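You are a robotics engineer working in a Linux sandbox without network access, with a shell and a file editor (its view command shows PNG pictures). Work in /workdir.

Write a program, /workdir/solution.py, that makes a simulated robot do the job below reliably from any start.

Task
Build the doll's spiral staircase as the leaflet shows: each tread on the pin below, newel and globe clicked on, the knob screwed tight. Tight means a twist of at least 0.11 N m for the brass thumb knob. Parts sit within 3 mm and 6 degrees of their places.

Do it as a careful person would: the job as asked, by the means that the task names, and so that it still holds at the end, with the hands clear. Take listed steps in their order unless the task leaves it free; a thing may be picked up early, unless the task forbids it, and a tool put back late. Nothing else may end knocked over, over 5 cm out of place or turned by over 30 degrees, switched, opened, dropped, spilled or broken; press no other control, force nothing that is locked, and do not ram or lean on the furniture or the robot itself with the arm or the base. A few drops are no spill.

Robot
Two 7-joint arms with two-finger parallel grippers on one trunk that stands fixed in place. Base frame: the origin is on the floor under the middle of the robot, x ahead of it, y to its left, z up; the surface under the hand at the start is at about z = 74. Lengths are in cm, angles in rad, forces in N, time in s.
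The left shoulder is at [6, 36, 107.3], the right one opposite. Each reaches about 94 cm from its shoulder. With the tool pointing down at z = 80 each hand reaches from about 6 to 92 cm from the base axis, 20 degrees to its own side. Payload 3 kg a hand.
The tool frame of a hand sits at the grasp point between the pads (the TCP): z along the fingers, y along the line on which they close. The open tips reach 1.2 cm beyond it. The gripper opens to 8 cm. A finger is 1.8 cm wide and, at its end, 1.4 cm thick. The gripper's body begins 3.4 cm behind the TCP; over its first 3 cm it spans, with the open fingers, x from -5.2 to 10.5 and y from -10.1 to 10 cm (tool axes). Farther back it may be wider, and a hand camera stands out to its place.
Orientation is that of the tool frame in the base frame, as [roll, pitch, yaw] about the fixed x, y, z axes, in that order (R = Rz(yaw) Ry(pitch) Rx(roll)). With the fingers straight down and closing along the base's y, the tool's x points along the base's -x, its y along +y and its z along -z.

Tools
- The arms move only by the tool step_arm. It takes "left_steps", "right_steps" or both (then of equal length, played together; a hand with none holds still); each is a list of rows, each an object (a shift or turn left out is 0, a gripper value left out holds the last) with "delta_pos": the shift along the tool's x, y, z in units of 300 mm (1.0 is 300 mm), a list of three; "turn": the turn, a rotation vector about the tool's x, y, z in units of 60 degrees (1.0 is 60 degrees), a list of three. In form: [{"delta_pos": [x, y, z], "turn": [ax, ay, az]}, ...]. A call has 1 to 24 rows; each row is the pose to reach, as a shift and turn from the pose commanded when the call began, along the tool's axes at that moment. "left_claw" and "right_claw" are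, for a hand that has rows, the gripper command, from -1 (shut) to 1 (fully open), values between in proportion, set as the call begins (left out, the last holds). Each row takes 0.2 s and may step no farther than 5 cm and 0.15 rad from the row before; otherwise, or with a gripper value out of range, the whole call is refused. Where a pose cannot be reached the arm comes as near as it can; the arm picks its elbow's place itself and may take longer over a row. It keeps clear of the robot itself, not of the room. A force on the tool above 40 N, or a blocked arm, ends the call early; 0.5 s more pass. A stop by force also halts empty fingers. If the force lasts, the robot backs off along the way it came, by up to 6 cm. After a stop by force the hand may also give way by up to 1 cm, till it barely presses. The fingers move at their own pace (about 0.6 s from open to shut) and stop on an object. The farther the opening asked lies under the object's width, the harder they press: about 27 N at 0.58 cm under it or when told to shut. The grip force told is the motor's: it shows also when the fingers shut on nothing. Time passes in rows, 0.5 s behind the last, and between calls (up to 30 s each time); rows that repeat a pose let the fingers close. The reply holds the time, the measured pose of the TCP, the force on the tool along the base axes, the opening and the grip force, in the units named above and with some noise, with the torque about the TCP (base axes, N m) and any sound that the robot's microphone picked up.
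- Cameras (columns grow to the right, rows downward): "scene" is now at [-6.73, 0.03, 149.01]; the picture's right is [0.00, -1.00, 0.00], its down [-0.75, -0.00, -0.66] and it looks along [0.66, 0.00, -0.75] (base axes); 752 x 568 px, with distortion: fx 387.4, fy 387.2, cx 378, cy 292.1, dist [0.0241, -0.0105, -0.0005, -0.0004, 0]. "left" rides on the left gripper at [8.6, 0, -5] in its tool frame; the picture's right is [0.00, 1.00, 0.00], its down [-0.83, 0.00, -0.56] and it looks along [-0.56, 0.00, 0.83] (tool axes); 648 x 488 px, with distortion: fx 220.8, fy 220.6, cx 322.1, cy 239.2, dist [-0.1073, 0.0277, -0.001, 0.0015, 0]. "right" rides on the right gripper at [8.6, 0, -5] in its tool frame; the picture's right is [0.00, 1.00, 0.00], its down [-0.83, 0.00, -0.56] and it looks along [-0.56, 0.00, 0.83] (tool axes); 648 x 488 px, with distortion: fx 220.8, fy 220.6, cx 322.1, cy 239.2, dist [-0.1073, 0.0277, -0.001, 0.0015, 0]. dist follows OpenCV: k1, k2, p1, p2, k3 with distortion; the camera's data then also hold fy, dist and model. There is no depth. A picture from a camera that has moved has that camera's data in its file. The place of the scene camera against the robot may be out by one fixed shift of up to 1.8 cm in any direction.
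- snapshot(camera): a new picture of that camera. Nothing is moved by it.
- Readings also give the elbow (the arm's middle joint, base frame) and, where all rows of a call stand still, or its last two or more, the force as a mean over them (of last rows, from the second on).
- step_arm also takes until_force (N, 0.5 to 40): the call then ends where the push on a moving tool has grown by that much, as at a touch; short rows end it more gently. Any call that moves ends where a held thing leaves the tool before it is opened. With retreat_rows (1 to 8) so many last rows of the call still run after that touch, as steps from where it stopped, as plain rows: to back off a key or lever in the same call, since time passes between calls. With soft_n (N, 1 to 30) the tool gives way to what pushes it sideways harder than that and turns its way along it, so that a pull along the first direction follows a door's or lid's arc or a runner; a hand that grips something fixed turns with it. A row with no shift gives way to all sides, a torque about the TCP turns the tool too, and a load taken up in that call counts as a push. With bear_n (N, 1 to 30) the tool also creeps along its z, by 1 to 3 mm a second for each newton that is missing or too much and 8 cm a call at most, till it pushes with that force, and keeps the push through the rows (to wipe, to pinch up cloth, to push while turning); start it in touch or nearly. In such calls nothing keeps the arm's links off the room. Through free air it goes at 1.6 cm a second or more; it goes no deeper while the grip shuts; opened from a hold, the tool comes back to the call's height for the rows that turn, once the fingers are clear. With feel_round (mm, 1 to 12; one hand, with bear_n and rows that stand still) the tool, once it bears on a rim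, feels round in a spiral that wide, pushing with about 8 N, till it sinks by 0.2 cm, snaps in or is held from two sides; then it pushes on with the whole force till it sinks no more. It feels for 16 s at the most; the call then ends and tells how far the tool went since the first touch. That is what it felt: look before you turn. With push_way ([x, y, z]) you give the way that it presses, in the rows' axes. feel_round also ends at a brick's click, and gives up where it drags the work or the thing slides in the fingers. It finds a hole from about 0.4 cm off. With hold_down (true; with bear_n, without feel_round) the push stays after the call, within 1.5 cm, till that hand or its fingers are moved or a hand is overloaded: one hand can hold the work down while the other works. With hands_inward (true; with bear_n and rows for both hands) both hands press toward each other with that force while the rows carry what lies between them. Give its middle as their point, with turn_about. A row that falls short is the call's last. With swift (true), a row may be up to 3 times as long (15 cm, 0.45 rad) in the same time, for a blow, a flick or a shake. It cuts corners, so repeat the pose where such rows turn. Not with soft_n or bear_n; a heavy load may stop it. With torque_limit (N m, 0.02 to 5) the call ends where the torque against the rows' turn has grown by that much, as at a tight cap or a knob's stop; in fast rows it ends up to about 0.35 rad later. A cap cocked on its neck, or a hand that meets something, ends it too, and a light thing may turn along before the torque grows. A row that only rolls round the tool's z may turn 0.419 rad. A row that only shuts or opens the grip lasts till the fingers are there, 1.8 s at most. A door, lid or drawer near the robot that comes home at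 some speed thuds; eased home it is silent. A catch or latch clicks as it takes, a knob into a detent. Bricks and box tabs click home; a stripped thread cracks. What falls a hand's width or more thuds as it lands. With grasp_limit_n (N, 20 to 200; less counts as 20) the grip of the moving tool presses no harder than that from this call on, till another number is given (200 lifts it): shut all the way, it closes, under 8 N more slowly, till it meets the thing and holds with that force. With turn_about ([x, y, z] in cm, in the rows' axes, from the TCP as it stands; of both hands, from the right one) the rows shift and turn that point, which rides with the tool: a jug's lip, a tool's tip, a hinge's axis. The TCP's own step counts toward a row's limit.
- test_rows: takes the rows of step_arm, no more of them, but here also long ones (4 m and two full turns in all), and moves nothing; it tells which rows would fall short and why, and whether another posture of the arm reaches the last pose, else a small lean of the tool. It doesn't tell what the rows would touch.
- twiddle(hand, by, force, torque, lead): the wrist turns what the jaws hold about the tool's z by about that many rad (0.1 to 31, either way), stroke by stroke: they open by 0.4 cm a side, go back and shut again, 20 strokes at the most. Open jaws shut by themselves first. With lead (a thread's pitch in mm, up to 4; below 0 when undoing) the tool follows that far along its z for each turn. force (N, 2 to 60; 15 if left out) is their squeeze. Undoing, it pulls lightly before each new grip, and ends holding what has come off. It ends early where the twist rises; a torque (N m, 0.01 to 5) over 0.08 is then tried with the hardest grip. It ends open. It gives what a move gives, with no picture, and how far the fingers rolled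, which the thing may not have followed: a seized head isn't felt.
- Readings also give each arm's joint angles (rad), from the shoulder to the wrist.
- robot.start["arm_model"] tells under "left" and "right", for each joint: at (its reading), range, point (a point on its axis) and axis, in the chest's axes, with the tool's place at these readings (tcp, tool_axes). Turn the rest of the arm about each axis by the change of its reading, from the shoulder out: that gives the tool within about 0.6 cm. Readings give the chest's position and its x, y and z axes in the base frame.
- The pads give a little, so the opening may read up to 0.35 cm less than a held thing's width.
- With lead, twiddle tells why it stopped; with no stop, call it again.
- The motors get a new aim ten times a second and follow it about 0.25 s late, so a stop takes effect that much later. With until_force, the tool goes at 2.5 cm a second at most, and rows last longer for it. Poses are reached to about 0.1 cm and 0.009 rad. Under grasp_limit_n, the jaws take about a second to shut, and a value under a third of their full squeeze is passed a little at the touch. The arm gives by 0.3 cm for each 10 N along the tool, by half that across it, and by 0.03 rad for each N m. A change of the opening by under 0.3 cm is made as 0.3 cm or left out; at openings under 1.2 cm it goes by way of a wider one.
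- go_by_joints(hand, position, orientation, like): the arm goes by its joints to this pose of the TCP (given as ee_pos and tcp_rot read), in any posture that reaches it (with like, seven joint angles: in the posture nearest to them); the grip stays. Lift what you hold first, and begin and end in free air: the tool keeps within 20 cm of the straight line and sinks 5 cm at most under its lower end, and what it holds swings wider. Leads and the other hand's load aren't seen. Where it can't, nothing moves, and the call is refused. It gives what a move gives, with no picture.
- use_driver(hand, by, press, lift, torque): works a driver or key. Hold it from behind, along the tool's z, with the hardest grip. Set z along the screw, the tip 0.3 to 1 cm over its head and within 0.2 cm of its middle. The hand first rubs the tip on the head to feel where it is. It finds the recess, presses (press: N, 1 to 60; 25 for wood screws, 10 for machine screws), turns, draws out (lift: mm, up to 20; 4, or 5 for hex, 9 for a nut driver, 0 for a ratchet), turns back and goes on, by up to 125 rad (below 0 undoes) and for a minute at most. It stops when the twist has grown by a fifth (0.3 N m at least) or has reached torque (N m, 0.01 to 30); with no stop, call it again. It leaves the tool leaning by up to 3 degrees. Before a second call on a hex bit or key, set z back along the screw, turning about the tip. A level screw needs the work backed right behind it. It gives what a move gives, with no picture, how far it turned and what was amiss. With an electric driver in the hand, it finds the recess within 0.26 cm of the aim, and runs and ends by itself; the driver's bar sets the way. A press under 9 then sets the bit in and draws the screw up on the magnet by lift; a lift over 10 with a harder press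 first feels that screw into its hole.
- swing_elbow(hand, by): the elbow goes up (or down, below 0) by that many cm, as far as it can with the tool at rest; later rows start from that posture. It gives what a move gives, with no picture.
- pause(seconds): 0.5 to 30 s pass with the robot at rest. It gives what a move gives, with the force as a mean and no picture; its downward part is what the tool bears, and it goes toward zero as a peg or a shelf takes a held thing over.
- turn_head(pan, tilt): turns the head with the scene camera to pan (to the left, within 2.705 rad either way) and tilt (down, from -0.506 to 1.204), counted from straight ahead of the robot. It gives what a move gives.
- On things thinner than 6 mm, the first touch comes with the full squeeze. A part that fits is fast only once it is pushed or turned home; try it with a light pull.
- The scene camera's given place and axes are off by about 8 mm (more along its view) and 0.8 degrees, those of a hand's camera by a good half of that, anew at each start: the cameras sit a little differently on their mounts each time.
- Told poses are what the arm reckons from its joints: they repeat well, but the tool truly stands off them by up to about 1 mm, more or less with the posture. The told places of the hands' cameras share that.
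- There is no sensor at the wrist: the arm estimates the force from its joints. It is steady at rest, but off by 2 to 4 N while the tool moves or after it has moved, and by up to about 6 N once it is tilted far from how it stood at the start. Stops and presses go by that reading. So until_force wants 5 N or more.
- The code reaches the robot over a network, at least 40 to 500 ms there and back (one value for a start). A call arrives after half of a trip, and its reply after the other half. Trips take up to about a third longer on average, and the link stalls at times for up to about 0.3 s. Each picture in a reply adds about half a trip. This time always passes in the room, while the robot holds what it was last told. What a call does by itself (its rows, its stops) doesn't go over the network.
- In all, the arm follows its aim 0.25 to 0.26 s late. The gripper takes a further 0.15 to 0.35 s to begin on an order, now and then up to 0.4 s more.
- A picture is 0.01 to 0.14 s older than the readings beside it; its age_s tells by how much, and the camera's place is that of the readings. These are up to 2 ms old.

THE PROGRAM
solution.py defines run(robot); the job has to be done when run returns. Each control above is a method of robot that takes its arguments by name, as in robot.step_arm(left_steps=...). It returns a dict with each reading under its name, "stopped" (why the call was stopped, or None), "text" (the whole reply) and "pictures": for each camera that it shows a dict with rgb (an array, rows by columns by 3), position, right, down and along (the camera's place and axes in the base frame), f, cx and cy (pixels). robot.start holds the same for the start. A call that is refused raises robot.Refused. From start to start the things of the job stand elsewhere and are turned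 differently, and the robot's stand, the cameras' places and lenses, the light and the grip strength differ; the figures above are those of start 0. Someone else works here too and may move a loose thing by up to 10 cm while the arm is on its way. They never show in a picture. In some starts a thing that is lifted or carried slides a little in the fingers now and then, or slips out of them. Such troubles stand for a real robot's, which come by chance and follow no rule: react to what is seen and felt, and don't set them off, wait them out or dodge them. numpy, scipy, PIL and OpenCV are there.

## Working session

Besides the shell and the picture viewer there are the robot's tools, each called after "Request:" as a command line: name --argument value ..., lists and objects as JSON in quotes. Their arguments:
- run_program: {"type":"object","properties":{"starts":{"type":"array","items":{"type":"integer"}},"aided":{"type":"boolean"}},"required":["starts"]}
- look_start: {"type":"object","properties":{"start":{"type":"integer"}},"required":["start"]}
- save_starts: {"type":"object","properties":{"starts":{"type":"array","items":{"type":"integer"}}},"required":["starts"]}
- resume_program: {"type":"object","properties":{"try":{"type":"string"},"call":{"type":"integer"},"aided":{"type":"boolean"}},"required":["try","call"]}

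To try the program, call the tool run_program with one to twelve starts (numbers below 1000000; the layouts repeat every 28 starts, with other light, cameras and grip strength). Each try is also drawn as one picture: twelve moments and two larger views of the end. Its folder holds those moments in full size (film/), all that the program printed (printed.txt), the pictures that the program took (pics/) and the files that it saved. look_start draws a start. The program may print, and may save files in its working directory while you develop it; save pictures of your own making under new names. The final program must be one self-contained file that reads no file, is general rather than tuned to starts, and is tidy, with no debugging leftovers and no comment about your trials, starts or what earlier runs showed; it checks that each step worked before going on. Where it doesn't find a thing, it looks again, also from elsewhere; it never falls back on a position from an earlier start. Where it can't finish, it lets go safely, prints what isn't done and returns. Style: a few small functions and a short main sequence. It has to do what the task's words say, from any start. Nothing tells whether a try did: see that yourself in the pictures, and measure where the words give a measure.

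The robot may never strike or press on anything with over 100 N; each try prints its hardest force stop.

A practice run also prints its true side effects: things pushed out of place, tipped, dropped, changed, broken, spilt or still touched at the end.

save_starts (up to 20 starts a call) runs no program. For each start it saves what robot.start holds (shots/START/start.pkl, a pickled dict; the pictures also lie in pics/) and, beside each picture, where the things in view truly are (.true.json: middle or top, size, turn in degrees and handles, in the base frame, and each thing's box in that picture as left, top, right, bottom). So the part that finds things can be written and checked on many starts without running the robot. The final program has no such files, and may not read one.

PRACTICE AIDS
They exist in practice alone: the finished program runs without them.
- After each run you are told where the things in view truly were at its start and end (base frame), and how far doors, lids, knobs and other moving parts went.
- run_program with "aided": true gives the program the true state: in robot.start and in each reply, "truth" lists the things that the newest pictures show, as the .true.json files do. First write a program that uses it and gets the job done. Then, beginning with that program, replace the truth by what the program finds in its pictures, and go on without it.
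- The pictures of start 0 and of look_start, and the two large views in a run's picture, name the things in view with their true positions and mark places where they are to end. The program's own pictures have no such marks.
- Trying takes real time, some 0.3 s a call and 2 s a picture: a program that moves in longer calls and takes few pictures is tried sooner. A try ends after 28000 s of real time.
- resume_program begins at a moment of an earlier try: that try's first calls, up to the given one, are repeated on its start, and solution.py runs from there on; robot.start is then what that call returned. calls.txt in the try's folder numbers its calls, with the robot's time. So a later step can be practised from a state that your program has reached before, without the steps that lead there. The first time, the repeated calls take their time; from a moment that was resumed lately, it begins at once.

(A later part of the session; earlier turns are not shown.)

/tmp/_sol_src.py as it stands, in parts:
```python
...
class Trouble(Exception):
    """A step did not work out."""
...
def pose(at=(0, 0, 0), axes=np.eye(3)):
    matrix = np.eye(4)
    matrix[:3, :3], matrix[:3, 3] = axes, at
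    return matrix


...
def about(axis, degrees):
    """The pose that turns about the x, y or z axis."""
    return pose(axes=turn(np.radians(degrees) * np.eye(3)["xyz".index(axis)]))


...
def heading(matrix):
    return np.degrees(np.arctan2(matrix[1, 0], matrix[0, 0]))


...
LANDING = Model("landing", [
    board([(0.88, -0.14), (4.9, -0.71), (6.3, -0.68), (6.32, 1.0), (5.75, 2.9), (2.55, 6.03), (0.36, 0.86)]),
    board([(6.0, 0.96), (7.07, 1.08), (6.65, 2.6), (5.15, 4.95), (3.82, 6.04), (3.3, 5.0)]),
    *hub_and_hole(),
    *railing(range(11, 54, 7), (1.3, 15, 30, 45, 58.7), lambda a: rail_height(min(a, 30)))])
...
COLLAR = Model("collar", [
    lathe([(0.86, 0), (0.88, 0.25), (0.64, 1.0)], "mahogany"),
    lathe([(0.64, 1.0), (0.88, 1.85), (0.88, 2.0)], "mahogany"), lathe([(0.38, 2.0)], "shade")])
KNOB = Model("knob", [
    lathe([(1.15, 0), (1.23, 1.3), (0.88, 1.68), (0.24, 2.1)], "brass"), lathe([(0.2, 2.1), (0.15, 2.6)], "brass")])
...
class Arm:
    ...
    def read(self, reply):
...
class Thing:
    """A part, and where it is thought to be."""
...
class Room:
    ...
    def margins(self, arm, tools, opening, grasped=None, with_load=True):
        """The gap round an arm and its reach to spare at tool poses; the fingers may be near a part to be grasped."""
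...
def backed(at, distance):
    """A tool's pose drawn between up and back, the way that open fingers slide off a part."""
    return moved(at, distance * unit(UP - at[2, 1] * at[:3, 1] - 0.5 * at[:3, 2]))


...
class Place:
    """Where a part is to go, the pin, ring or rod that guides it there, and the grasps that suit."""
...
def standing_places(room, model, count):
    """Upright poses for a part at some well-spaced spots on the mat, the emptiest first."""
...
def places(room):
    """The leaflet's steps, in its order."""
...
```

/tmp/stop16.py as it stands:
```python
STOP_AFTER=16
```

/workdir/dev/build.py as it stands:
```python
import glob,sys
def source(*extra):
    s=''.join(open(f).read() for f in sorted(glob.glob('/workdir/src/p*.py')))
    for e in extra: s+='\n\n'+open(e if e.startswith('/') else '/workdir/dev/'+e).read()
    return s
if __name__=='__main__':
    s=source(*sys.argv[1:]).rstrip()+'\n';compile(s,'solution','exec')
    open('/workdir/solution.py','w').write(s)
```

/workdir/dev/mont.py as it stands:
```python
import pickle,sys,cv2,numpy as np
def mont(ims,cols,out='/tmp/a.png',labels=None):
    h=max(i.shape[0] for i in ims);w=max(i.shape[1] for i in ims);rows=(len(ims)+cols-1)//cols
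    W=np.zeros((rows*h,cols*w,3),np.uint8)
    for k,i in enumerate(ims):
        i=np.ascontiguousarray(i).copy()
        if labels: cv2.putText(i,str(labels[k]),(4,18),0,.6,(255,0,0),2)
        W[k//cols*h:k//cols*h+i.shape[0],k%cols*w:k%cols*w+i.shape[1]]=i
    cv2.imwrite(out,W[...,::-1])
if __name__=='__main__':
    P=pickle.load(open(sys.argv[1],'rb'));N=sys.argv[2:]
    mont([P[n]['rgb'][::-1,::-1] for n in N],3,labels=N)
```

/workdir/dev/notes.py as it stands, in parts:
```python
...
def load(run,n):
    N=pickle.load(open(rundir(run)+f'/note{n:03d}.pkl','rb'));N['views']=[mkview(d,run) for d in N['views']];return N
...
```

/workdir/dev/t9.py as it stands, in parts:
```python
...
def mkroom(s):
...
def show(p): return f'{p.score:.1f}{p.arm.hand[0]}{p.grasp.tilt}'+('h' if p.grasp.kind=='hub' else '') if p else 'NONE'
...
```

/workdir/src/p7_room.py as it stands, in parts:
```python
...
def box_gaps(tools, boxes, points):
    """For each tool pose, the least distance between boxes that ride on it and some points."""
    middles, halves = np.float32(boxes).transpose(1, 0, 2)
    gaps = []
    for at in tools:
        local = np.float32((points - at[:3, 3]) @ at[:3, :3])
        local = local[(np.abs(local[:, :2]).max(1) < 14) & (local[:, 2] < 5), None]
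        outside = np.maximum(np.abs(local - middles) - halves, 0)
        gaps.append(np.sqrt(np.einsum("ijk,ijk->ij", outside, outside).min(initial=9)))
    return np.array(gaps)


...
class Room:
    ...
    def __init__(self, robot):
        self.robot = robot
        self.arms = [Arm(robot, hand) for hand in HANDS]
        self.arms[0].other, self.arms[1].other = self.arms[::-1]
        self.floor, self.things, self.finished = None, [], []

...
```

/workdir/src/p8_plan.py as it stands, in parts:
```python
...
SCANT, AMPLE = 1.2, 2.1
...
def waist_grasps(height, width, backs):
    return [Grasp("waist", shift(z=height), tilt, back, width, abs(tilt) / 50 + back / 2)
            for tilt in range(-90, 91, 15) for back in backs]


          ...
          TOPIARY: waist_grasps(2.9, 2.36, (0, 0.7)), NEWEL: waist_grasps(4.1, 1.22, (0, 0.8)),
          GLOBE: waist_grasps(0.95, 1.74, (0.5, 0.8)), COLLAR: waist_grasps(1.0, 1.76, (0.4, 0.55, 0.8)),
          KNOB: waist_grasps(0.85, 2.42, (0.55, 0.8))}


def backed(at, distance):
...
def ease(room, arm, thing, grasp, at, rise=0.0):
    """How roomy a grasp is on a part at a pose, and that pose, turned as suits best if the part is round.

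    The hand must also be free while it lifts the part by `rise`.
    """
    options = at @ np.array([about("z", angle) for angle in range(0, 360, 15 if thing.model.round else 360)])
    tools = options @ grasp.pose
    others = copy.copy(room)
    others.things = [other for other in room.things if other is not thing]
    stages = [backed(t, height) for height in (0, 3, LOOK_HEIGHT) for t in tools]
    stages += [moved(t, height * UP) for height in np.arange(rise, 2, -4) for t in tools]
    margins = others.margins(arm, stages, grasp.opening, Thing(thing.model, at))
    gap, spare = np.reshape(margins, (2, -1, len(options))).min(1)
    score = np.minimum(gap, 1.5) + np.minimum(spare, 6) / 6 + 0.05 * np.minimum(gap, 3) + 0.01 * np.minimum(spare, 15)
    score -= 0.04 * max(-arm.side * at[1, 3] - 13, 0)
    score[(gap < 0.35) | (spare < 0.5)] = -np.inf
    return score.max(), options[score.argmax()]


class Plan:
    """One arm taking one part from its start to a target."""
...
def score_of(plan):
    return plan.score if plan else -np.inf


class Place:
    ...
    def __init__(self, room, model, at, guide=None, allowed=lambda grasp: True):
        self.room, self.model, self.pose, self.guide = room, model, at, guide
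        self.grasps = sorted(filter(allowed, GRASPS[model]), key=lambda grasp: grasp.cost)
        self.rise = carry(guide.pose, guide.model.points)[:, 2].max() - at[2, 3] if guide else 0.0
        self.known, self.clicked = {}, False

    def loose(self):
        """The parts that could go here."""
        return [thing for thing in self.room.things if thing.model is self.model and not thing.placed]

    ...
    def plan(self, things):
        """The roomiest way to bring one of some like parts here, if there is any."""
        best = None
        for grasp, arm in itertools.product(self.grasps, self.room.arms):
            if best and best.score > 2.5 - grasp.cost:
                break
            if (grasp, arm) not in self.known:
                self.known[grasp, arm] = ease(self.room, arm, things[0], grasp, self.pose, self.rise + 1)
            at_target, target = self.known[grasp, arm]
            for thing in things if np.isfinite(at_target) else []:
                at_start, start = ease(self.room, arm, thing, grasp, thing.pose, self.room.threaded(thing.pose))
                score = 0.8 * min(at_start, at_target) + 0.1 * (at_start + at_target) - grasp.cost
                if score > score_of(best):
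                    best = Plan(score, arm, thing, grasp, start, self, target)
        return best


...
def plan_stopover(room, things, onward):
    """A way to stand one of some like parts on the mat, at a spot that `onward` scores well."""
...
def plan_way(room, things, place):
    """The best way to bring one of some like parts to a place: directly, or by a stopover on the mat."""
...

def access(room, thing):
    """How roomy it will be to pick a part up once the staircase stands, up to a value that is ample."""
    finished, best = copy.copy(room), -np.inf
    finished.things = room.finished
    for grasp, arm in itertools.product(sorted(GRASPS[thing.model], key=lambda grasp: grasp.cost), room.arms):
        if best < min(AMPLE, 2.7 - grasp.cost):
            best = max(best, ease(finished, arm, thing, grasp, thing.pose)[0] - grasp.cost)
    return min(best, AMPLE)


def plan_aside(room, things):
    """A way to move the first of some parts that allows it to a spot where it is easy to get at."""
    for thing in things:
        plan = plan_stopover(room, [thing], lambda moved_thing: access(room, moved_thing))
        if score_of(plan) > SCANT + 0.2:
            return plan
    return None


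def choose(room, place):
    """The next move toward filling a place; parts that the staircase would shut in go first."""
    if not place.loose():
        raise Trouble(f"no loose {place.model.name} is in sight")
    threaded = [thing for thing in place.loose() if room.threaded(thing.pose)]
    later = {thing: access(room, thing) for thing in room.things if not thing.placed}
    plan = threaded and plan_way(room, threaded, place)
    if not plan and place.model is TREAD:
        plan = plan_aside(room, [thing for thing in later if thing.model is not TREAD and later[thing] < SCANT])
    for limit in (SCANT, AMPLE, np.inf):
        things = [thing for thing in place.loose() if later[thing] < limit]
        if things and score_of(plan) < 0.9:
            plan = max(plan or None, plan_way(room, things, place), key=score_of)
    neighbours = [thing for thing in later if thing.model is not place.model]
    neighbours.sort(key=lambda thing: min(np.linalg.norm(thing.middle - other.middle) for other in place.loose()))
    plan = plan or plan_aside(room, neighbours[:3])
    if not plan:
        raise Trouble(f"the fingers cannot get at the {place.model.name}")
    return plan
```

```bash
cd /workdir; python - <<'E'
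def sub(f,a,b,n=1):
    s=open(f).read();assert a in s,(f,a);open(f,'w').write(s.replace(a,b))
f='src/p8_plan.py'
s=open(f).read();a=s.index('def access');s=s[:a]+'''def access(room, thing):
    """How roomy it will be to pick a part up once the staircase stands, up to a score that is ample."""
    finished, best, ample = copy.copy(room), 0.0, AMPLE - 0.5 * thing.model.round
    finished.things = room.finished
    for grasp, arm in itertools.product(GRASPS[thing.model], room.arms):
        if best < ample and grasp.cost < 0.9:
            best = max(best, ease(finished, arm, thing, grasp, thing.pose)[0] - grasp.cost)
    return min(best, ample)


def plan_aside(room, things):
    """A way to move the first of some parts that allows it to a spot where it is easy to get at."""
    plans = (plan_stopover(room, [thing], lambda stood: access(room, stood)) for thing in things)
    return next((plan for plan in plans if score_of(plan) > SCANT + 0.2), None)


def choose(room, place):
    """The next move toward filling a place; parts that the staircase would shut in go first."""
    if not place.loose():
        raise Trouble(f"no loose {place.model.name} is in sight")
    threaded = [thing for thing in place.loose() if room.threaded(thing.pose)]
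    later = {thing: access(room, thing) for thing in room.things if not thing.placed}
    others = [thing for thing in later if thing.model is not place.model]
    shut_in = [thing for thing in others if later[thing] < SCANT and thing.model in (LANDING, COLLAR, KNOB)]
    plan = plan_way(room, threaded, place) if threaded else plan_aside(room, shut_in)
    for low, high in ((0, SCANT), (SCANT, AMPLE), (AMPLE, np.inf)):
        things = [thing for thing in place.loose() if low <= later[thing] < high]
        if things and score_of(plan) < 0.9:
            plan = max(plan, plan_way(room, things, place), key=score_of)
    others.sort(key=lambda thing: min(np.linalg.norm(thing.middle - mine.middle) for mine in place.loose()))
    plan = plan or plan_aside(room, others[:3])
    if not plan:
        raise Trouble(f"the fingers cannot get at the {place.model.name}")
    return plan


'''
s=s.replace('''          KNOB: waist_grasps(0.85, 2.42, (0.55, 0.8))}
''','''          KNOB: waist_grasps(0.85, 2.42, (0.55, 0.8))}
GRASPS = {model: sorted(grasps, key=lambda grasp: grasp.cost) for model, grasps in GRASPS.items()}
''').replace('sorted(filter(allowed, GRASPS[model]), key=lambda grasp: grasp.cost)','list(filter(allowed, GRASPS[model]))')
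open(f,'w').write(s)
E
export OMP_NUM_THREADS=1 OPENBLAS_NUM_THREADS=1; (timeout 280 python dev/t9.py 0 12 14 16 18 20 22 24 26 > /tmp/e.txt 2>&1 &) ; timeout 280 python dev/t9.py 17 19 21 23 25 27;  while pgrep -f t9.py >/dev/null; do sleep 2; done; cat /tmp/e.txt
```

```text
0 [65.4  2. ] top:(col1.6r0)(top2.1r0)2.1l0 new:2.7l0  0:(tre2.4r30)2.4r55 1:2.4r55 2:2.4l55 3:2.3l55 4:2.0l55 5:2.3r55 6:2.4l55 7:2.3r65 8:2.4l45 9:2.6l15 10:1.9r15 11:2.3r15 col:1.8l0 knob:2.1l0 25
12 [75.4 -8. ] top:(top0.9r30)0.9l-30 new:2.7l0  0:1.8r45 1:2.4r55 2:2.0l55 3:1.1r45 4:1.3r-45 5:(tre2.0r30)2.0r55 6:(tre2.1l30)2.1l65 7:(tre2.2l0)2.2r65 8:1.1r-15 9:2.6r30 10:(lan2.1r45)(tre2.4r0h)2.5r55 11:2.6r30 col:1.3r0 knob:1.5r0 152
14 [75.4 -3. ] top:0.6l15 new:2.7l0  0:(tre2.3l-15)2.3r55 1:2.4r55 2:2.3r55 3:1.7l55 4:(tre1.1l20h)2.1r65 5:1.8r55 6:2.4l65 7:1.6l-55 8:2.4r45 9:2.5r30 10:2.3r-15 11:2.3r0 col:1.0r0 knob:1.7r15 69
16 [65.4 -8. ] top:1.4r30 new:2.7l0  0:2.5r65 1:2.4r55 2:2.4l55 3:2.1l55 4:2.4r55 5:2.1r55 6:2.5l65 7:1.8r45 8:2.2r30 9:2.6r30 10:2.0r45 11:2.6r30 col:1.8r0 knob:2.1r0 12
18 [70.4 -8. ] top:0.9l15 new:2.7l0  0:(tre2.4r30)2.4r55 1:2.4r55 2:2.3r55 3:1.7l55 4:2.1r55 5:2.1r55 6:2.4l65 7:2.3r55 8:2.2r30 9:2.6r30 10:2.4l30 11:2.6r30 col:0.9r15 knob:2.1r0 18
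```

```bash
cd /workdir; cat > /tmp/q.py <<'E'
import sys;sys.path.insert(0,'/workdir/dev')
from t9 import *
room=mkroom(17);room.finished=[Thing(p.model,p.pose) for p in places(room)];print(room.floor[:3,3])
for t in room.things:
    t0=time.time();print(t.model.name,(t.middle-room.floor[:3,3]).round(1),round(access(room,t),2),round(time.time()-t0,1),flush=True)
import cProfile,pstats
k=[t for t in room.things if t.model is KNOB][0]
pr=cProfile.Profile();pr.enable()
p=Place(room,KNOB,standing_places(room,KNOB,4)[0]).plan([k]);print(show(p))
pr.disable();pstats.Stats(pr).sort_stats('cumtime').print_stats(14)
E
OMP_NUM_THREADS=1 timeout 200 python /tmp/q.py | cut -c1-150; grep -h knob shots/17/pics/000_scene.true.json | head -3; python - <<'E'
import json
for t in json.load(open('/workdir/shots/17/pics/000_scene.true.json'))['things']:
    if 'tread' not in t['name']: print(t)
E
```

```text
[75.4 -8.  76.3]
tread [-16.   18.9   2.3] 2.1 0.0
tread [-19.  -16.8   2.3] 2.1 0.0
tread [-20.8  31.9   2.3] 2.1 0.0
tread [-20.6 -32.3   2.3] 2.1 0.0
tread [-8.  15.8  2.3] 2.1 0.0
tread [ -6.1 -15.4   2.3] 2.1 0.1
tread [-9.9 31.8  2.3] 2.1 0.0
tread [ -9.3 -37.    2.3] 2.1 0.0
tread [ 3.1 20.6  2.3] 2.1 0.0
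tread [  3.4 -17.7   2.3] 1.01 0.7
tread [ 4.3 30.9  2.3] 2.1 0.0
landing [ 13.2 -33.    2.4] 0.54 1.0
collar [-23.1   1.   -1.3] 1.6 0.0
topiary [-20.8   5.1   1.2] 1.6 0.0
knob [ 9.1 12.8 -0.1] 0.0 1.1
newel [-16.6  -0.6   2.1] 1.6 0.1
NONE
         846473 function calls in 2.970 seconds

   Ordered by: cumulative time
   List reduced from 162 to 14 due to restriction <14>

   ncalls  tottime  percall  cumtime  percall filename:lineno(function)
        1    0.002    0.002    2.968    2.968 /tmp/_sol_src.py:1150(plan)
       56    0.006    0.000    2.966    0.053 /tmp/_sol_src.py:1094(ease)
       56    0.111    0.002    2.870    0.051 /tmp/_sol_src.py:776(margins)
      112    0.935    0.008    1.779    0.016 /tmp/_sol_src.py:709(box_gaps)
       56    0.108    0.002    0.874    0.016 /tmp/_sol_src.py:596(postures)
    23189    0.693    0.000    0.693    0.000 {method 'reduce' of 'numpy.ufunc' objects}
     9520    0.004    0.000    0.649    0.000 {method 'max' of 'numpy.ndarray' objects}
     1456    0.283    0.000    0.511    0.000 /tmp/_sol_src.py:583(forward)
     8064    0.178    0.000    0.178    0.000 {built-in method numpy._core._multiarray_umath.c_einsum}
    11736    0.087    0.000    0.087    0.000 /tmp/_sol_src.py:38(turn)


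{"time_s": 0.0, "things": [{"name": "stair tread", "centre": [59.4, 10.9, 78.7], "size": [8.1, 4.8, 7.5], "yaw": -105.0, "tilt": 0, "foot_top_z": [74.9, 82.4], "box": [295, 299, 325, 328]}, {"name": "stair tread", "centre": [56.4, -24.8, 78.7], "size": [8.1, 4.8, 7.5], "yaw": 175.0, "tilt": 0, "foot_top_z": [74.9, 82.4], "box": [424, 304, 445, 328]}, {"name": "stair tread", "centre": [54.6, 23.9, 78.7], "size": [8.1, 4.8, 7.5], "yaw": -94.0, "tilt": 0, "foot_top_z": [74.9, 82.4], "box": [246, 315, 277, 347]}, {"name": "stair tread", "centre": [54.8, -40.3, 78.7], "size": [8.1, 4.8, 7.5], "yaw": 64.0, "tilt": 0, "foot_top_z": [74.9, 82.4], "box": [474, 297, 503, 322]}, {"name": "stair tread", "centre": [67.4, 7.8, 78.7], "size": [8.1, 4.8, 7.5], "yaw": 92.0, "tilt": 0, "foot_top_z": [74.9, 82.4], "box": [306, 285, 335, 307]}, {"name": "stair tread", "centre": [69.3, -23.4, 78.7], "size": [8.1, 4.8, 7.5], "yaw": -92.0, "tilt": 0, "foot_top_z": [74.9, 82.4], "box": [408, 266, 436, 294]}, {"name": "stair tread", "centre": [65.5, 23.8, 78.7], "size": [8.1, 4.8, 7.5], "yaw": 98.0, "tilt": 0, "foot_top_z": [74.9, 82.4], "box": [249, 295, 282, 316]}, {"name": "stair tread", "centre": [66.1, -45.0, 78.7], "size": [8.1, 4.8, 7.5], "yaw": 3.0, "tilt": 0, "foot_top_z": [74.9, 82.4], "box": [479, 266, 502, 298]}, {"name": "stair tread", "centre": [78.5, 12.6, 78.7], "size": [8.1, 4.8, 7.5], "yaw": 10.0, "tilt": 0, "foot_top_z": [74.9, 82.4], "box": [296, 255, 316, 285]}, {"name": "stair tread", "centre": [78.8, -25.7, 78.7], "size": [8.1, 4.8, 7.5], "yaw": 64.0, "tilt": 0, "foot_top_z": [74.9, 82.4], "box": [410, 249, 435, 272]}, {"name": "stair tread", "centre": [79.7, 22.9, 78.7], "size": [8.1, 4.8, 7.5], "yaw": 109.0, "tilt": 0, "foot_top_z": [74.9, 82.4], "box": [258, 265, 287, 284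]}, {"name": "wide landing", "centre": [88.6, -41.0, 78.3], "size": [8.1, 7.0, 7.6], "yaw": -171.0, "tilt": 9, "foot_top_z": [73.8, 82.8], "box": [445, 229, 469, 255]}, {"name": "wooden collar", "centre": [52.3, -7.0, 74.8], "size": [1.8, 1.8, 2.0], "yaw": -92.0, "tilt": 90, "foot_top_z": [73.7, 76.0], "box": [371, 330, 378, 340]}, {"name": "tiny bay topiary", "centre": [54.6, -2.9, 77.4], "size": [2.4, 2.4, 5.1], "yaw": -77.0, "tilt": 0, "foot_top_z": [74.9, 80.0], "box": [355, 316, 364, 332]}, {"name": "brass thumb knob", "centre": [84.5, 4.8, 76.2], "size": [2.5, 2.5, 2.6], "yaw": 105.0, "tilt": 0, "foot_top_z": [74.9, 77.5], "box": [327, 258, 334, 266]}, {"name": "newel post", "centre": [58.8, -8.6, 78.4], "size": [1.4, 1.4, 7.0], "yaw": -90.0, "tilt": 0, "foot_top_z": [74.9, 81.9], "box": [376, 300, 380, 318]}]}
{'name': 'wide landing', 'centre': [88.6, -41.0, 78.3], 'size': [8.1, 7.0, 7.6], 'yaw': -171.0, 'tilt': 9, 'foot_top_z': [73.8, 82.8], 'box': [445, 229, 469, 255]}
{'name': 'wooden collar', 'centre': [52.3, -7.0, 74.8], 'size': [1.8, 1.8, 2.0], 'yaw': -92.0, 'tilt': 90, 'foot_top_z': [73.7, 76.0], 'box': [371, 330, 378, 340]}
{'name': 'tiny bay topiary', 'centre': [54.6, -2.9, 77.4], 'size': [2.4, 2.4, 5.1], 'yaw': -77.0, 'tilt': 0, 'foot_top_z': [74.9, 80.0], 'box': [355, 316, 364, 332]}
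{'name': 'brass thumb knob', 'centre': [84.5, 4.8, 76.2], 'size': [2.5, 2.5, 2.6], 'yaw': 105.0, 'tilt': 0, 'foot_top_z': [74.9, 77.5], 'box': [327, 258, 334, 266]}
{'name': 'newel post', 'centre': [58.8, -8.6, 78.4], 'size': [1.4, 1.4, 7.0], 'yaw': -90.0, 'tilt': 0, 'foot_top_z': [74.9, 81.9], 'box': [376, 300, 380, 318]}
```

Request:
look_start --start 17

```text
time_s: 0.0
left_ee_pos: [52.35, 20.24, 102.7]
left_tcp_rot: [3.142, 0.0, 3.138]
left_force: [0.0, 0.0, 0.0]
left_wrist_torque: [0.0, 0.0, 0.0]
left_grip_width: 8.0
left_grasp_force: 0.1
left_joint angles: [0.246, -0.12, 0.08, 2.328, 0.012, 0.934, 0.316]
left_elbow: [10.1, 34.32, 139.7]
right_ee_pos: [58.17, -28.93, 106.68]
right_tcp_rot: [3.142, 0.0, -3.142]
right_force: [0.0, 0.0, 0.0]
right_wrist_torque: [0.0, 0.0, 0.0]
right_grip_width: 8.0
right_grasp_force: 0.0
right_joint angles: [0.084, -0.058, 0.051, 2.15, 0.003, 1.049, 0.133]
right_elbow: [12.28, -35.1, 139.3]
chest position: [0.01, -0.0, 107.29]
chest axes: [[1.0, 0.0, 0.0], [0.0, 1.0, 0.0], [0.0, 0.0, 1.0]]
head pan, tilt: [-0.12, 0.791]
pictures: runs/021_start17/pics/000_scene.png, runs/021_start17/pics/000_right.png, runs/021_start17/pics/000_left.png
```

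```bash
cd /workdir; python - <<'E'
import sys;sys.path.insert(0,'dev')
import cv2,numpy as np
from mont import mont
a=cv2.imread('shots/17/pics/000_scene.png')[...,::-1]
ims=[cv2.resize(a[170:370,220:520],None,fx=3.2,fy=3.2,interpolation=cv2.INTER_CUBIC)]
b=cv2.imread('shots/17/pics/000_left.png')[::-1,::-1,::-1]
ims.append(cv2.resize(np.ascontiguousarray(b),None,fx=1.4,fy=1.4))
mont(ims,2)
E
```

```text
(no output)
```

View /tmp/a.png

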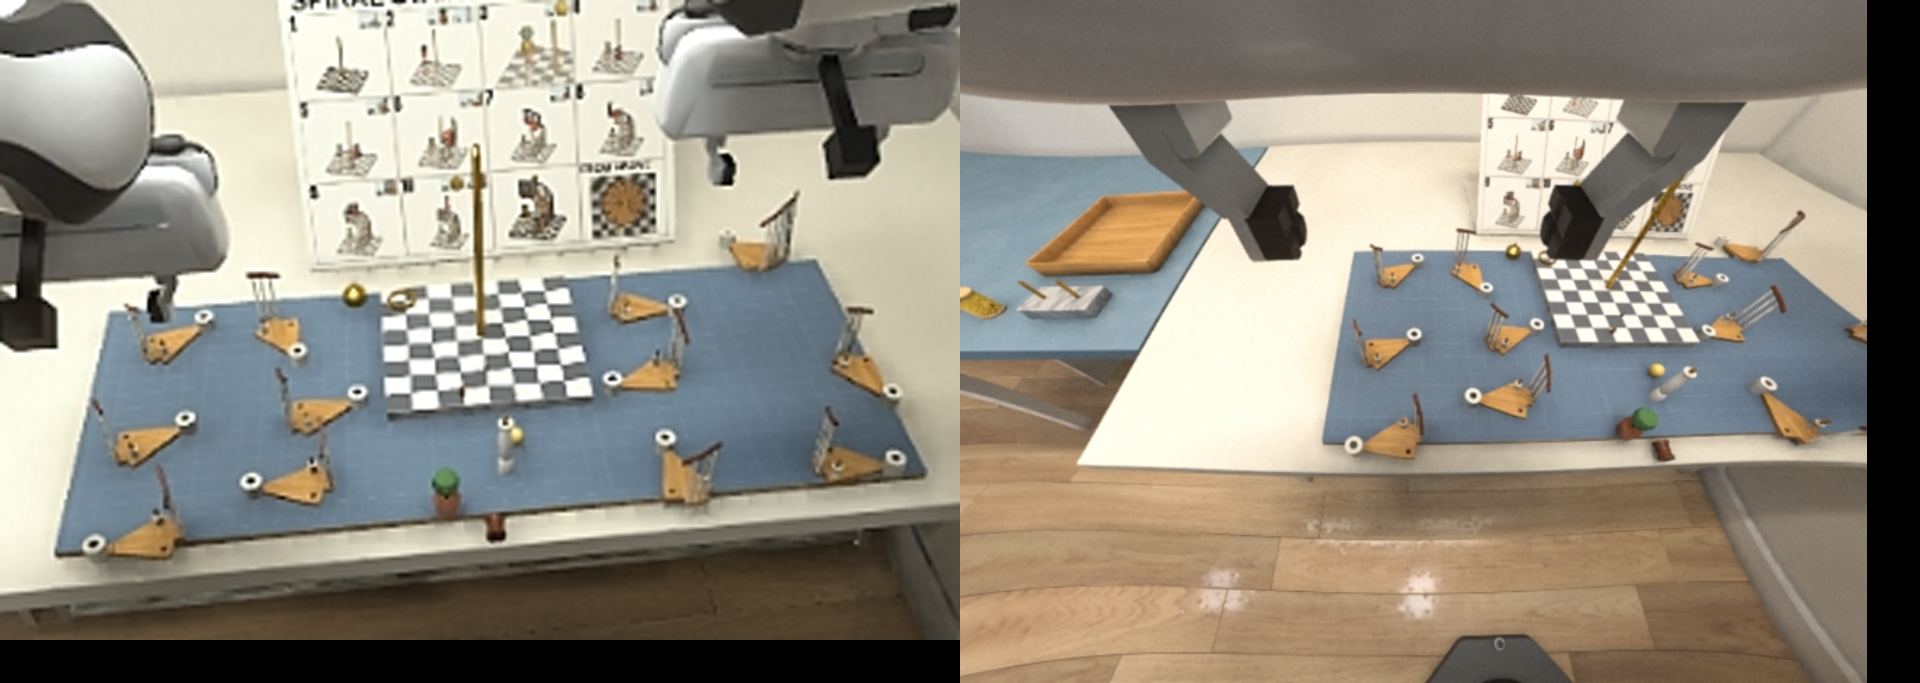

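```bash
cd /workdir; cat > /tmp/q.py <<'E'
import sys;sys.path.insert(0,'/workdir/dev')
from t9 import *
room=mkroom(17);room.finished=[Thing(p.model,p.pose) for p in places(room)]
k=[t for t in room.things if t.model is KNOB][0]
for name,things in (('all',[t for t in room.things if t is not k]),('none',[]),('finished',room.finished)):
    r=copy.copy(room);r.things=things;arm=room.arms[0];res=[]
    for g in GRASPS[KNOB]:
        options=k.pose@np.array([about('z',a) for a in range(0,360,15)]);tools=options@g.pose
        gap,spare=np.reshape(r.margins(arm,[backed(t,h) for h in (0,3,7) for t in tools],g.opening,k),(2,3,-1)).min(1)
        for i in range(24): res.append((min(gap[i],spare[i]),gap[i],spare[i],g.tilt,round(g.cost,2),heading(tools[i])))
    print(name);print(np.array(sorted(res)[::-1][:6]))
E
OMP_NUM_THREADS=1 timeout 200 python /tmp/q.py | cut -c1-150
```

```text
all
[[  -0.171   -0.171    1.917   30.       1.      15.   ]
 [  -0.171   -0.171    0.464   30.       1.      30.   ]
 [  -1.237   -1.237    1.376   45.       1.3     30.   ]
 [  -1.273   -1.273    1.917  -30.       1.    -165.   ]
 [  -1.273   -1.273    0.464  -30.       1.    -150.   ]
 [  -1.782   -1.782    1.333   60.       1.6    -45.   ]]
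none
[[  -0.171   -0.171    1.917   30.       1.      15.   ]
 [  -0.171   -0.171    0.464   30.       1.      30.   ]
 [  -1.237   -1.237    2.993   45.       1.3     15.   ]
 [  -1.237   -1.237    1.376   45.       1.3     30.   ]
 [  -1.273   -1.273    1.917  -30.       1.    -165.   ]
 [  -1.273   -1.273    0.464  -30.       1.    -150.   ]]
finished
[[  -0.171   -0.171    1.917   30.       1.      15.   ]
 [  -0.171   -0.171    0.464   30.       1.      30.   ]
 [  -1.237   -1.237    2.993   45.       1.3     15.   ]
 [  -1.237   -1.237    1.376   45.       1.3     30.   ]
 [  -1.273   -1.273    1.917  -30.       1.    -165.   ]
 [  -1.273   -1.273    0.464  -30.       1.    -150.   ]]
```

```bash
cd /workdir; python - <<'E'
def sub(f,a,b,n=1):
    s=open(f).read();assert a in s,(f,a);open(f,'w').write(s.replace(a,b))
f='src/p8_plan.py'
sub(f,'KNOB: waist_grasps(0.85, 2.42, (0.55, 0.8))}','KNOB: waist_grasps(0.85, 2.42, (0.55,)) + waist_grasps(1.15, 2.42, (0.78,))}')
sub(f,'COLLAR: waist_grasps(1.0, 1.76, (0.4, 0.55, 0.8)),','COLLAR: waist_grasps(1.0, 1.76, (0.5, 0.8)) + waist_grasps(1.5, 1.76, (0.4,)),')
sub(f,'''    options = at @ np.array(''','''    key = (arm, thing, grasp, at.tobytes(), rise, room.things is room.finished)
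    if key in room.known:
        return room.known[key]
    options = at @ np.array(''')
sub(f,'''    return score.max(), options[score.argmax()]
''','''    room.known[key] = score.max(), options[score.argmax()]
    return room.known[key]
''')
sub(f,'self.known, self.clicked = {}, False','self.clicked = False')
sub(f,'''            if (grasp, arm) not in self.known:
                self.known[grasp, arm] = ease(self.room, arm, things[0], grasp, self.pose, self.rise + 1)
            at_target, target = self.known[grasp, arm]
            for thing in things if np.isfinite(at_target) else []:
                at_start, start = ease(self.room, arm, thing, grasp, thing.pose, self.room.threaded(thing.pose))
                score = 0.8 * min(at_start, at_target) + 0.1 * (at_start + at_target) - grasp.cost
                if score > score_of(best):
                    best = Plan(score, arm, thing, grasp, start, self, target)
''','''            for thing in things:
                at_start, start = ease(self.room, arm, thing, grasp, thing.pose, self.room.threaded(thing.pose))
                if 0.9 * at_start + 0.28 - grasp.cost > score_of(best):
                    at_target, target = ease(self.room, arm, things[0], grasp, self.pose, self.rise + 1)
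                    score = 0.8 * min(at_start, at_target) + 0.1 * (at_start + at_target) - grasp.cost
                    if score > score_of(best):
                        best = Plan(score, arm, thing, grasp, start, self, target)
''')
sub(f,'''    threaded = [thing for''','''    room.known.clear()
    threaded = [thing for''')
sub('src/p7_room.py','self.floor, self.things, self.finished = None, [], []','self.floor, self.things, self.finished, self.known = None, [], [], {}')
sub('src/p7_room.py','''    gaps = []
    for at in tools:
        local = np.float32((points - at[:3, 3]) @ at[:3, :3])
        local = local[(np.abs(local[:, :2]).max(1) < 14) & (local[:, 2] < 5), None]
''','''    gaps = []
    for at in tools:
        local = np.float32((points - at[:3, 3]) @ at[:3, :3])
        x, y, z = local.T
        local = local[(np.abs(x - 2.7) < 11.2) & (np.abs(y) < 13.3) & (z < 4.3), None]
''')
E
export OMP_NUM_THREADS=1 OPENBLAS_NUM_THREADS=1; (timeout 280 python dev/t9.py 20 22 24 26 12 > /tmp/e.txt 2>&1 &) ; timeout 280 python dev/t9.py 17 19 21 23 25 27;  while pgrep -f t9.py >/dev/null; do sleep 2; done; cat /tmp/e.txt
```

```text
17 [75.4 -8. ] top:1.1l-30 new:2.7l0  0:1.7r45 1:2.4r55 2:2.3r55 3:1.1r45 4:2.1r55 5:1.9r55 6:2.1l65 7:1.8r55 8:2.5l45 9:2.6l30 10:2.0r-15 11:(lan1.2r0)2.6r30 col:1.5r0 knob:NONE 124
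19 [65.4  2. ] top:1.7l0 new:2.7l0  0:2.0r55 1:2.4r55 2:2.4l55 3:2.4l55 4:2.0l55 5:2.3r55 6:2.4l55 7:1.6r55 8:2.4l45 9:2.5r30 10:2.4r0 11:2.6r30 col:2.1l0 knob:2.2r0 19
21 [75.4 -8. ] top:0.1r15 new:2.7l0  0:(tre2.4l-15)2.4r55 1:2.4r55 2:2.4r55 3:1.1r45 4:2.3r55 5:2.0r55 6:2.1l65 7:1.3r55 8:2.5l45 9:2.6l30 10:2.3r0 11:2.4r30 col:1.5r0 knob:1.9r15 47
23 [55.4  2. ] top:2.3l0 new:2.7l0  0:(tre2.2r0h)2.4r55 1:2.4r55 2:2.4l55 3:2.4l55 4:1.8l45 5:2.4r55 6:2.4l55 7:2.4r55 8:2.5r45 9:2.6l30 10:2.6l30 11:2.5r30 col:2.1l0 knob:1.4l30 36
25 [70.4 -3. ] top:1.4l0 new:2.7l0  0:(tre2.4l0)2.4r55 1:2.4r55 2:2.4r55 3:2.2l55 4:1.9r55 5:1.8r55 6:2.5l65 7:2.1r65 8:2.4l45 9:2.6r30 10:1.9r-15 11:2.5r30 col:1.9r0 knob:2.0r0 38
20 [ 75.4 -13. ] top:0.7r15 new:2.7r0  0:(tre2.4r30)2.4r55 1:2.4r55 2:1.6l55 3:0.9r-45 4:2.4r55 5:2.1r55 6:1.9l65 7:2.3r55 8:2.4l45 9:(tre1.8l0h)2.6l45 10:2.2r0 11:2.4r45 col:1.8r0 knob:1.9r0 171
22 [70.4  7. ] top:1.3l15 new:2.7l0  0:2.4r55 1:2.2r55 2:2.3l55 3:2.4l55 4:1.9l55 5:1.4l45 6:2.4l55 7:1.6l55 8:1.9l45 9:2.5l15 10:2.0l45 11:2.3r0 col:2.1l0 knob:1.9l0 23
24 [75.4 -3. ] top:0.5l15 new:2.7l0  0:(tre2.4l0)2.4r55 1:2.2r55 2:2.3l55 3:1.6l55 4:1.6r55 5:1.2r55 6:2.4l65 7:1.8r65 8:2.4r45 9:2.6r30 10:2.3r55 11:2.3r0 col:1.2r0 knob:1.9r15 49
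```

```bash
cd /workdir; python - <<'E'
def sub(f,a,b,n=1):
    s=open(f).read();assert a in s,(f,a);open(f,'w').write(s.replace(a,b))
f='src/p8_plan.py'
s=open(f).read();a=s.index('def access');s=s[:a]+'''def access(room, thing):
    """How roomy it will be to pick a part up once the staircase stands, up to a score that is ample."""
    finished, best, ample = copy.copy(room), -1.0, AMPLE - 0.5 * thing.model.round
    finished.things = room.finished
    for grasp, arm in itertools.product(GRASPS[thing.model], room.arms):
        if best < ample and grasp.cost < 0.9:
            best = max(best, ease(finished, arm, thing, grasp, thing.pose)[0] - grasp.cost)
    return min(best, ample)


def plan_aside(room, thing):
    """A way to move a part to a spot where it will be easy to get at."""
    def roomy(stood):
        return access(room, stood) if access(room, stood) > SCANT + 0.2 else -np.inf

    return plan_stopover(room, [thing], roomy)


def choose(room, place):
    """The next move toward filling a place; parts that the staircase would shut in go first."""
    if not place.loose():
        raise Trouble(f"no loose {place.model.name} is in sight")
    room.known.clear()
    threaded = [thing for thing in place.loose() if room.threaded(thing.pose)]
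    plan = plan_way(room, threaded, place) if threaded else None
    later = {thing: access(room, thing) for thing in room.things if not thing.placed}
    others = [thing for thing in later if thing.model is not place.model]
    for thing in others:
        if not plan and later[thing] < SCANT and thing.model in (LANDING, COLLAR, KNOB):
            aside = plan_aside(room, thing)
            plan = aside if score_of(aside) > later[thing] + 0.6 else None
    if plan:
        return plan
    for low, high in ((-1, SCANT), (SCANT, AMPLE), (AMPLE, np.inf)):
        things = [thing for thing in place.loose() if low <= later[thing] < high]
        if things and score_of(plan) < 0.9:
            plan = max(plan, plan_way(room, things, place), key=score_of)
    others.sort(key=lambda thing: min(np.linalg.norm(thing.middle - mine.middle) for mine in place.loose()))
    for neighbour in others[:3]:
        plan = plan or plan_aside(room, neighbour)
    if not plan:
        raise Trouble(f"the fingers cannot get at the {place.model.name}")
    return plan


'''
open(f,'w').write(s)
E
OMP_NUM_THREADS=1 timeout 200 python /tmp/q.py | cut -c1-150
export OMP_NUM_THREADS=1 OPENBLAS_NUM_THREADS=1; (timeout 280 python dev/t9.py 20 > /tmp/e.txt 2>&1 &) ; timeout 280 python dev/t9.py 17 12;  while pgrep -f t9.py >/dev/null; do sleep 2; done; cat /tmp/e.txt
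```

```text
all
[[   0.025    0.025    0.511   30.       0.99    30.   ]
 [   0.       0.       1.97    30.       0.99    15.   ]
 [  -0.052   -0.052    1.433   45.       1.29    30.   ]
 [  -0.991   -0.991    1.97   -30.       0.99  -165.   ]
 [  -0.991   -0.991    0.511  -30.       0.99  -150.   ]
 [  -1.003   -1.003    1.455   60.       1.59   -45.   ]]
none
[[   0.025    0.025    0.511   30.       0.99    30.   ]
 [   0.       0.       1.97    30.       0.99    15.   ]
 [  -0.052   -0.052    3.055   45.       1.29    15.   ]
 [  -0.052   -0.052    1.433   45.       1.29    30.   ]
 [  -0.65    -0.65     1.455   60.       1.59   -45.   ]
 [  -0.991   -0.991    1.97   -30.       0.99  -165.   ]]
finished
[[   0.       0.       1.97    30.       0.99    15.   ]
 [   0.       0.       0.511   30.       0.99    30.   ]
 [  -0.052   -0.052    3.055   45.       1.29    15.   ]
 [  -0.052   -0.052    1.433   45.       1.29    30.   ]
 [  -0.65    -0.65     1.455   60.       1.59   -45.   ]
 [  -0.991   -0.991    1.97   -30.       0.99  -165.   ]]
17 [75.4 -8. ] top:(lan1.2r0)1.1l-30 new:2.7l0  0:1.7r45 1:2.4r55 2:2.3r55 3:1.1r45 4:2.1r55 5:1.9r55 6:2.1l65 7:1.8r55 8:2.5l45 9:2.6l30 10:2.0r-15 11:2.4r30 col:1.5r0 knob:NONE 74
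20 [ 75.4 -13. ] top:0.7r15 new:2.7r0  0:(tre2.4r30)2.4r55 1:2.4r55 2:1.6l55 3:0.9r-45 4:2.4r55 5:2.1r55 6:1.9l65 7:2.3r55 8:2.4l45 9:(tre1.8l0h)2.6l45 10:2.2r0 11:2.4r45 col:1.8r0 knob:1.9r0 170
```

```bash
cd /workdir; python dev/build.py devhooks.py main.py /tmp/stop16.py
```

```text
(no output)
```

Request:
resume_program --try "018_start0" --call 685

```text
start 0: the program crashed; ended at 2478 s after 423 calls; force stops 0; side effects: none; picture: runs/022_start0/film.png
truly, at the start (base frame, cm): stair tread middle [48.5, 18.1, 78.7], turned -17.0 degrees; stair tread middle [62.2, -34.1, 78.7], turned -79.0 degrees; stair tread middle [49.1, 31.5, 78.7], turned -83.0 degrees; stair tread middle [48.8, -27.2, 78.7], turned 23.0 degrees; stair tread middle [59.2, 20.9, 78.7], turned -105.0 degrees; stair tread middle [58.3, -14.0, 78.7], turned -63.0 degrees; stair tread middle [58.6, 40.5, 78.7], turned 178.0 degrees; stair tread middle [44.2, -38.3, 78.5], turned 64.0 degrees; stair tread middle [68.8, 18.2, 78.7], turned 16.0 degrees; stair tread middle [69.3, -14.6, 78.7], turned 71.0 degrees; stair tread middle [70.9, 32.4, 78.7], turned 60.0 degrees; wide landing middle [71.6, -33.2, 78.7], turned -109.0 degrees; wooden collar middle [53.3, 4.2, 75.9], turned -150.0 degrees; tiny bay topiary middle [59.3, -24.0, 77.4], turned -22.0 degrees; brass thumb knob middle [59.1, 33.1, 76.2], turned 56.0 degrees; newel post middle [48.8, 1.4, 78.4], turned -90.0 degrees
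truly, at the end (base frame, cm): stair tread middle [67.8, -1.2, 84.7], turned -89.0 degrees; stair tread middle [68.2, 4.9, 91.2], turned 30.0 degrees; stair tread middle [69.2, 0.0, 86.3], turned -58.0 degrees; stair tread middle [63.0, 0.5, 80.1], turned 179.0 degrees; stair tread middle [69.8, 1.7, 87.9], turned -29.0 degrees; stair tread middle [66.5, 5.6, 92.8], turned 60.0 degrees; stair tread middle [66.0, -1.6, 83.2], turned -119.0 degrees; stair tread middle [64.2, -1.0, 81.6], turned -150.0 degrees; stair tread middle [69.4, 3.5, 89.5], turned 1.0 degrees; stair tread middle [69.3, -14.6, 78.7], turned 71.0 degrees; stair tread middle [64.7, 5.2, 94.4], turned 90.0 degrees; wide landing middle [65.4, 22.9, 78.7], turned 1.0 degrees; wooden collar middle [49.9, 22.9, 75.9], turned 39.0 degrees; tiny bay topiary middle [72.4, 9.7, 78.8], turned -161.0 degrees; brass thumb knob middle [59.1, 33.1, 76.2], turned 56.0 degrees; newel post middle [57.7, 4.6, 79.8], turned -151.0 degrees
ng left rail 30 score 2.10 from [ 51.4 -24.6  75.1] lean 0 (6s)
[234] c1052 refit landing at [ 51.37 -24.6   75.11] [0.2 0.2 0.4] d [-0.01 -0.03  0.02] [-0.1 -0.   0. ] q 0.52
[235] c1054 refit landing at [ 51.39 -24.59  75.1 ] [0.5 0.1 0.3] d [ 0.02  0.01 -0.01] [ 0.4 -0.  -0. ] q 0.52
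[236] c1062 hold landing d [ 0.25 -0.12  0.09] [ 1.5  0.  -1.2] q 0.50 w [-2.83, 18.31, 0.69, 0.5, -0.5, 1.7] g 0.38
   STOP 1063 step_arm stopped in row 17 (left 
[237] c1068 refit landing at [62.25 20.37 75.09] [0.3 0.  0.5] d [-0.14 -0.04  0.04] [0.3 0.  0.5] q 0.49
PLAN c1068 tread z16.0 STOPOVER landing left rail 30 score 2.10 from [62.2 20.4 75.1] lean 0 (7s)
[238] c1072 refit landing at [62.25 20.35 75.1 ] [ 0.1 -0.   0.5] d [ 0.   -0.03  0.01] [-0.2 -0.  -0. ] q 0.48
[239] c1074 refit landing at [62.27 20.4  75.1 ] [ 0.5 -0.1  0.4] d [ 0.02  0.05 -0.  ] [ 0.4 -0.1 -0.1] q 0.50
[240] c1082 hold landing d [0.05 0.02 0.06] [ 0.2 -0.6 -0.5] q 0.52 w [-14.07, -26.64, 0.56, 0.4, 0.3, 0.4] g 0.36
   STOP 1083 step_arm stopped in row 17 (left 
[241] c1088 refit landing at [ 51.38 -24.6   75.07] [0.4 0.3 0.5] d [-0.02 -0.01  0.01] [0.4 0.3 0.5] q 0.52
PLAN c1088 tread z16.0 STOPOVER landing left rail 30 score 2.10 from [ 51.4 -24.6  75.1] lean 0 (6s)
[242] c1092 refit landing at [ 51.38 -24.63  75.09] [0.1 0.2 0.4] d [ 0.   -0.03  0.02] [-0.3 -0.1 -0. ] q 0.53
[243] c1094 refit landing at [ 51.39 -24.61  75.11] [0.4 0.1 0.4] d [0.01 0.02 0.03] [ 0.4 -0.1 -0. ] q 0.53
[244] c1102 hold landing d [ 0.16 -0.03  0.06] [ 0.9 -0.6 -0.9] q 0.50 w [-2.95, 18.32, 0.63, 0.6, 0.2, 1.3] g 0.38
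   STOP 1103 step_arm stopped in row 16 (left 
[245] c1108 refit landing at [62.36 20.29 75.09] [ 0.2 -0.1  0.8] d [-0.03 -0.13  0.03] [ 0.2 -0.1  0.8] q 0.49
   TROUBLE c1108 the tread could not be put in its place
Traceback (most recent call last):
  File "solution.py", line 1558, in run
    thing=fill(room,place);save_state(room)
  File "solution.py", line 1574, in fill
    def fill(room,place): FLOOR[0]=room.floor;return _fill(room,place)
                                                     ~~~~~^^^^^^^^^^^^
  File "solution.py", line 1481, in fill
    raise Trouble(f"the {place.model.name} could not be put in its place")
<run_path>.Trouble: the tread could not be put in its place
```

```bash
cd /workdir; ls -d runs/* | tail -1; grep "PLAN\|TROUBLE\|STATE\|STOP" $(ls -d runs/* | tail -1)/printed.txt | cut -c1-150
```

```text
runs/022_start0
PLAN c685 tread z8.0 STOPOVER collar left waist 45 score 1.60 from [53.3  4.2 75. ] lean 0 (4s)
   STOP 699 step_arm stopped in row 15 (left 
PLAN c704 tread z8.0 right rail 55 score 2.35 from [ 46.8 -26.3  75.1] lean 0 (17s)
   STOP 722 step_arm stopped in row 14 (right
   STOP 727 step_arm stopped in row 15 (right
STATE call 744 time 1573.5
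PLAN c744 tread z9.6 left rail 55 score 2.42 from [66.3 15.8 75.1] lean 0 (13s)
STATE call 774 time 1648.4
PLAN c774 tread z11.2 right rail 55 score 1.55 from [ 60.1 -31.3  75.1] lean 0 (17s)
STATE call 805 time 1730.5
PLAN c805 tread z12.8 right rail 30 score 2.15 from [ 55.6 -11.9  75.1] lean 0 (8s)
STATE call 834 time 1799.2
PLAN c834 tread z14.4 left rail 15 score 2.57 from [70.7 29.  75. ] lean 0 (3s)
STATE call 864 time 1859.5
PLAN c864 tread z16.0 STOPOVER landing right rail 15 score 2.10 from [ 70.2 -29.4  75.1] lean 0 (5s)
   STOP 877 step_arm stopped in row 17 (right
PLAN c882 tread z16.0 STOPOVER landing left rail 30 score 2.10 from [ 51.5 -24.6  75. ] lean 1 (6s)
   STOP 903 step_arm stopped in row 17 (left 
PLAN c908 tread z16.0 STOPOVER landing left rail 30 score 2.10 from [62.3 20.4 75.1] lean 0 (8s)
PLAN c928 tread z16.0 STOPOVER landing left rail 30 score 2.10 from [ 51.4 -24.7  75.1] lean 0 (6s)
   STOP 943 step_arm stopped in row 15 (left 
PLAN c948 tread z16.0 STOPOVER landing left rail 30 score 2.10 from [62.4 20.3 75.1] lean 0 (8s)
   STOP 963 step_arm stopped in row 17 (left 
PLAN c968 tread z16.0 STOPOVER landing left rail 30 score 2.10 from [ 51.3 -24.6  75.1] lean 0 (6s)
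   STOP 983 step_arm stopped in row 15 (left 
PLAN c988 tread z16.0 STOPOVER landing left rail 30 score 2.10 from [62.4 20.3 75.1] lean 0 (8s)
   STOP 1003 step_arm stopped in row 16 (left 
PLAN c1008 tread z16.0 STOPOVER landing left rail 30 score 2.10 from [ 51.4 -24.6  75.1] lean 0 (6s)
   STOP 1023 step_arm stopped in row 15 (left 
PLAN c1028 tread z16.0 STOPOVER landing left rail 30 score 2.10 from [62.4 20.3 75.1] lean 0 (8s)
   STOP 1043 step_arm stopped in row 17 (left 
PLAN c1048 tread z16.0 STOPOVER landing left rail 30 score 2.10 from [ 51.4 -24.6  75.1] lean 0 (6s)
   STOP 1063 step_arm stopped in row 17 (left 
PLAN c1068 tread z16.0 STOPOVER landing left rail 30 score 2.10 from [62.2 20.4 75.1] lean 0 (7s)
   STOP 1083 step_arm stopped in row 17 (left 
PLAN c1088 tread z16.0 STOPOVER landing left rail 30 score 2.10 from [ 51.4 -24.6  75.1] lean 0 (6s)
   STOP 1103 step_arm stopped in row 16 (left 
   TROUBLE c1108 the tread could not be put in its place
```

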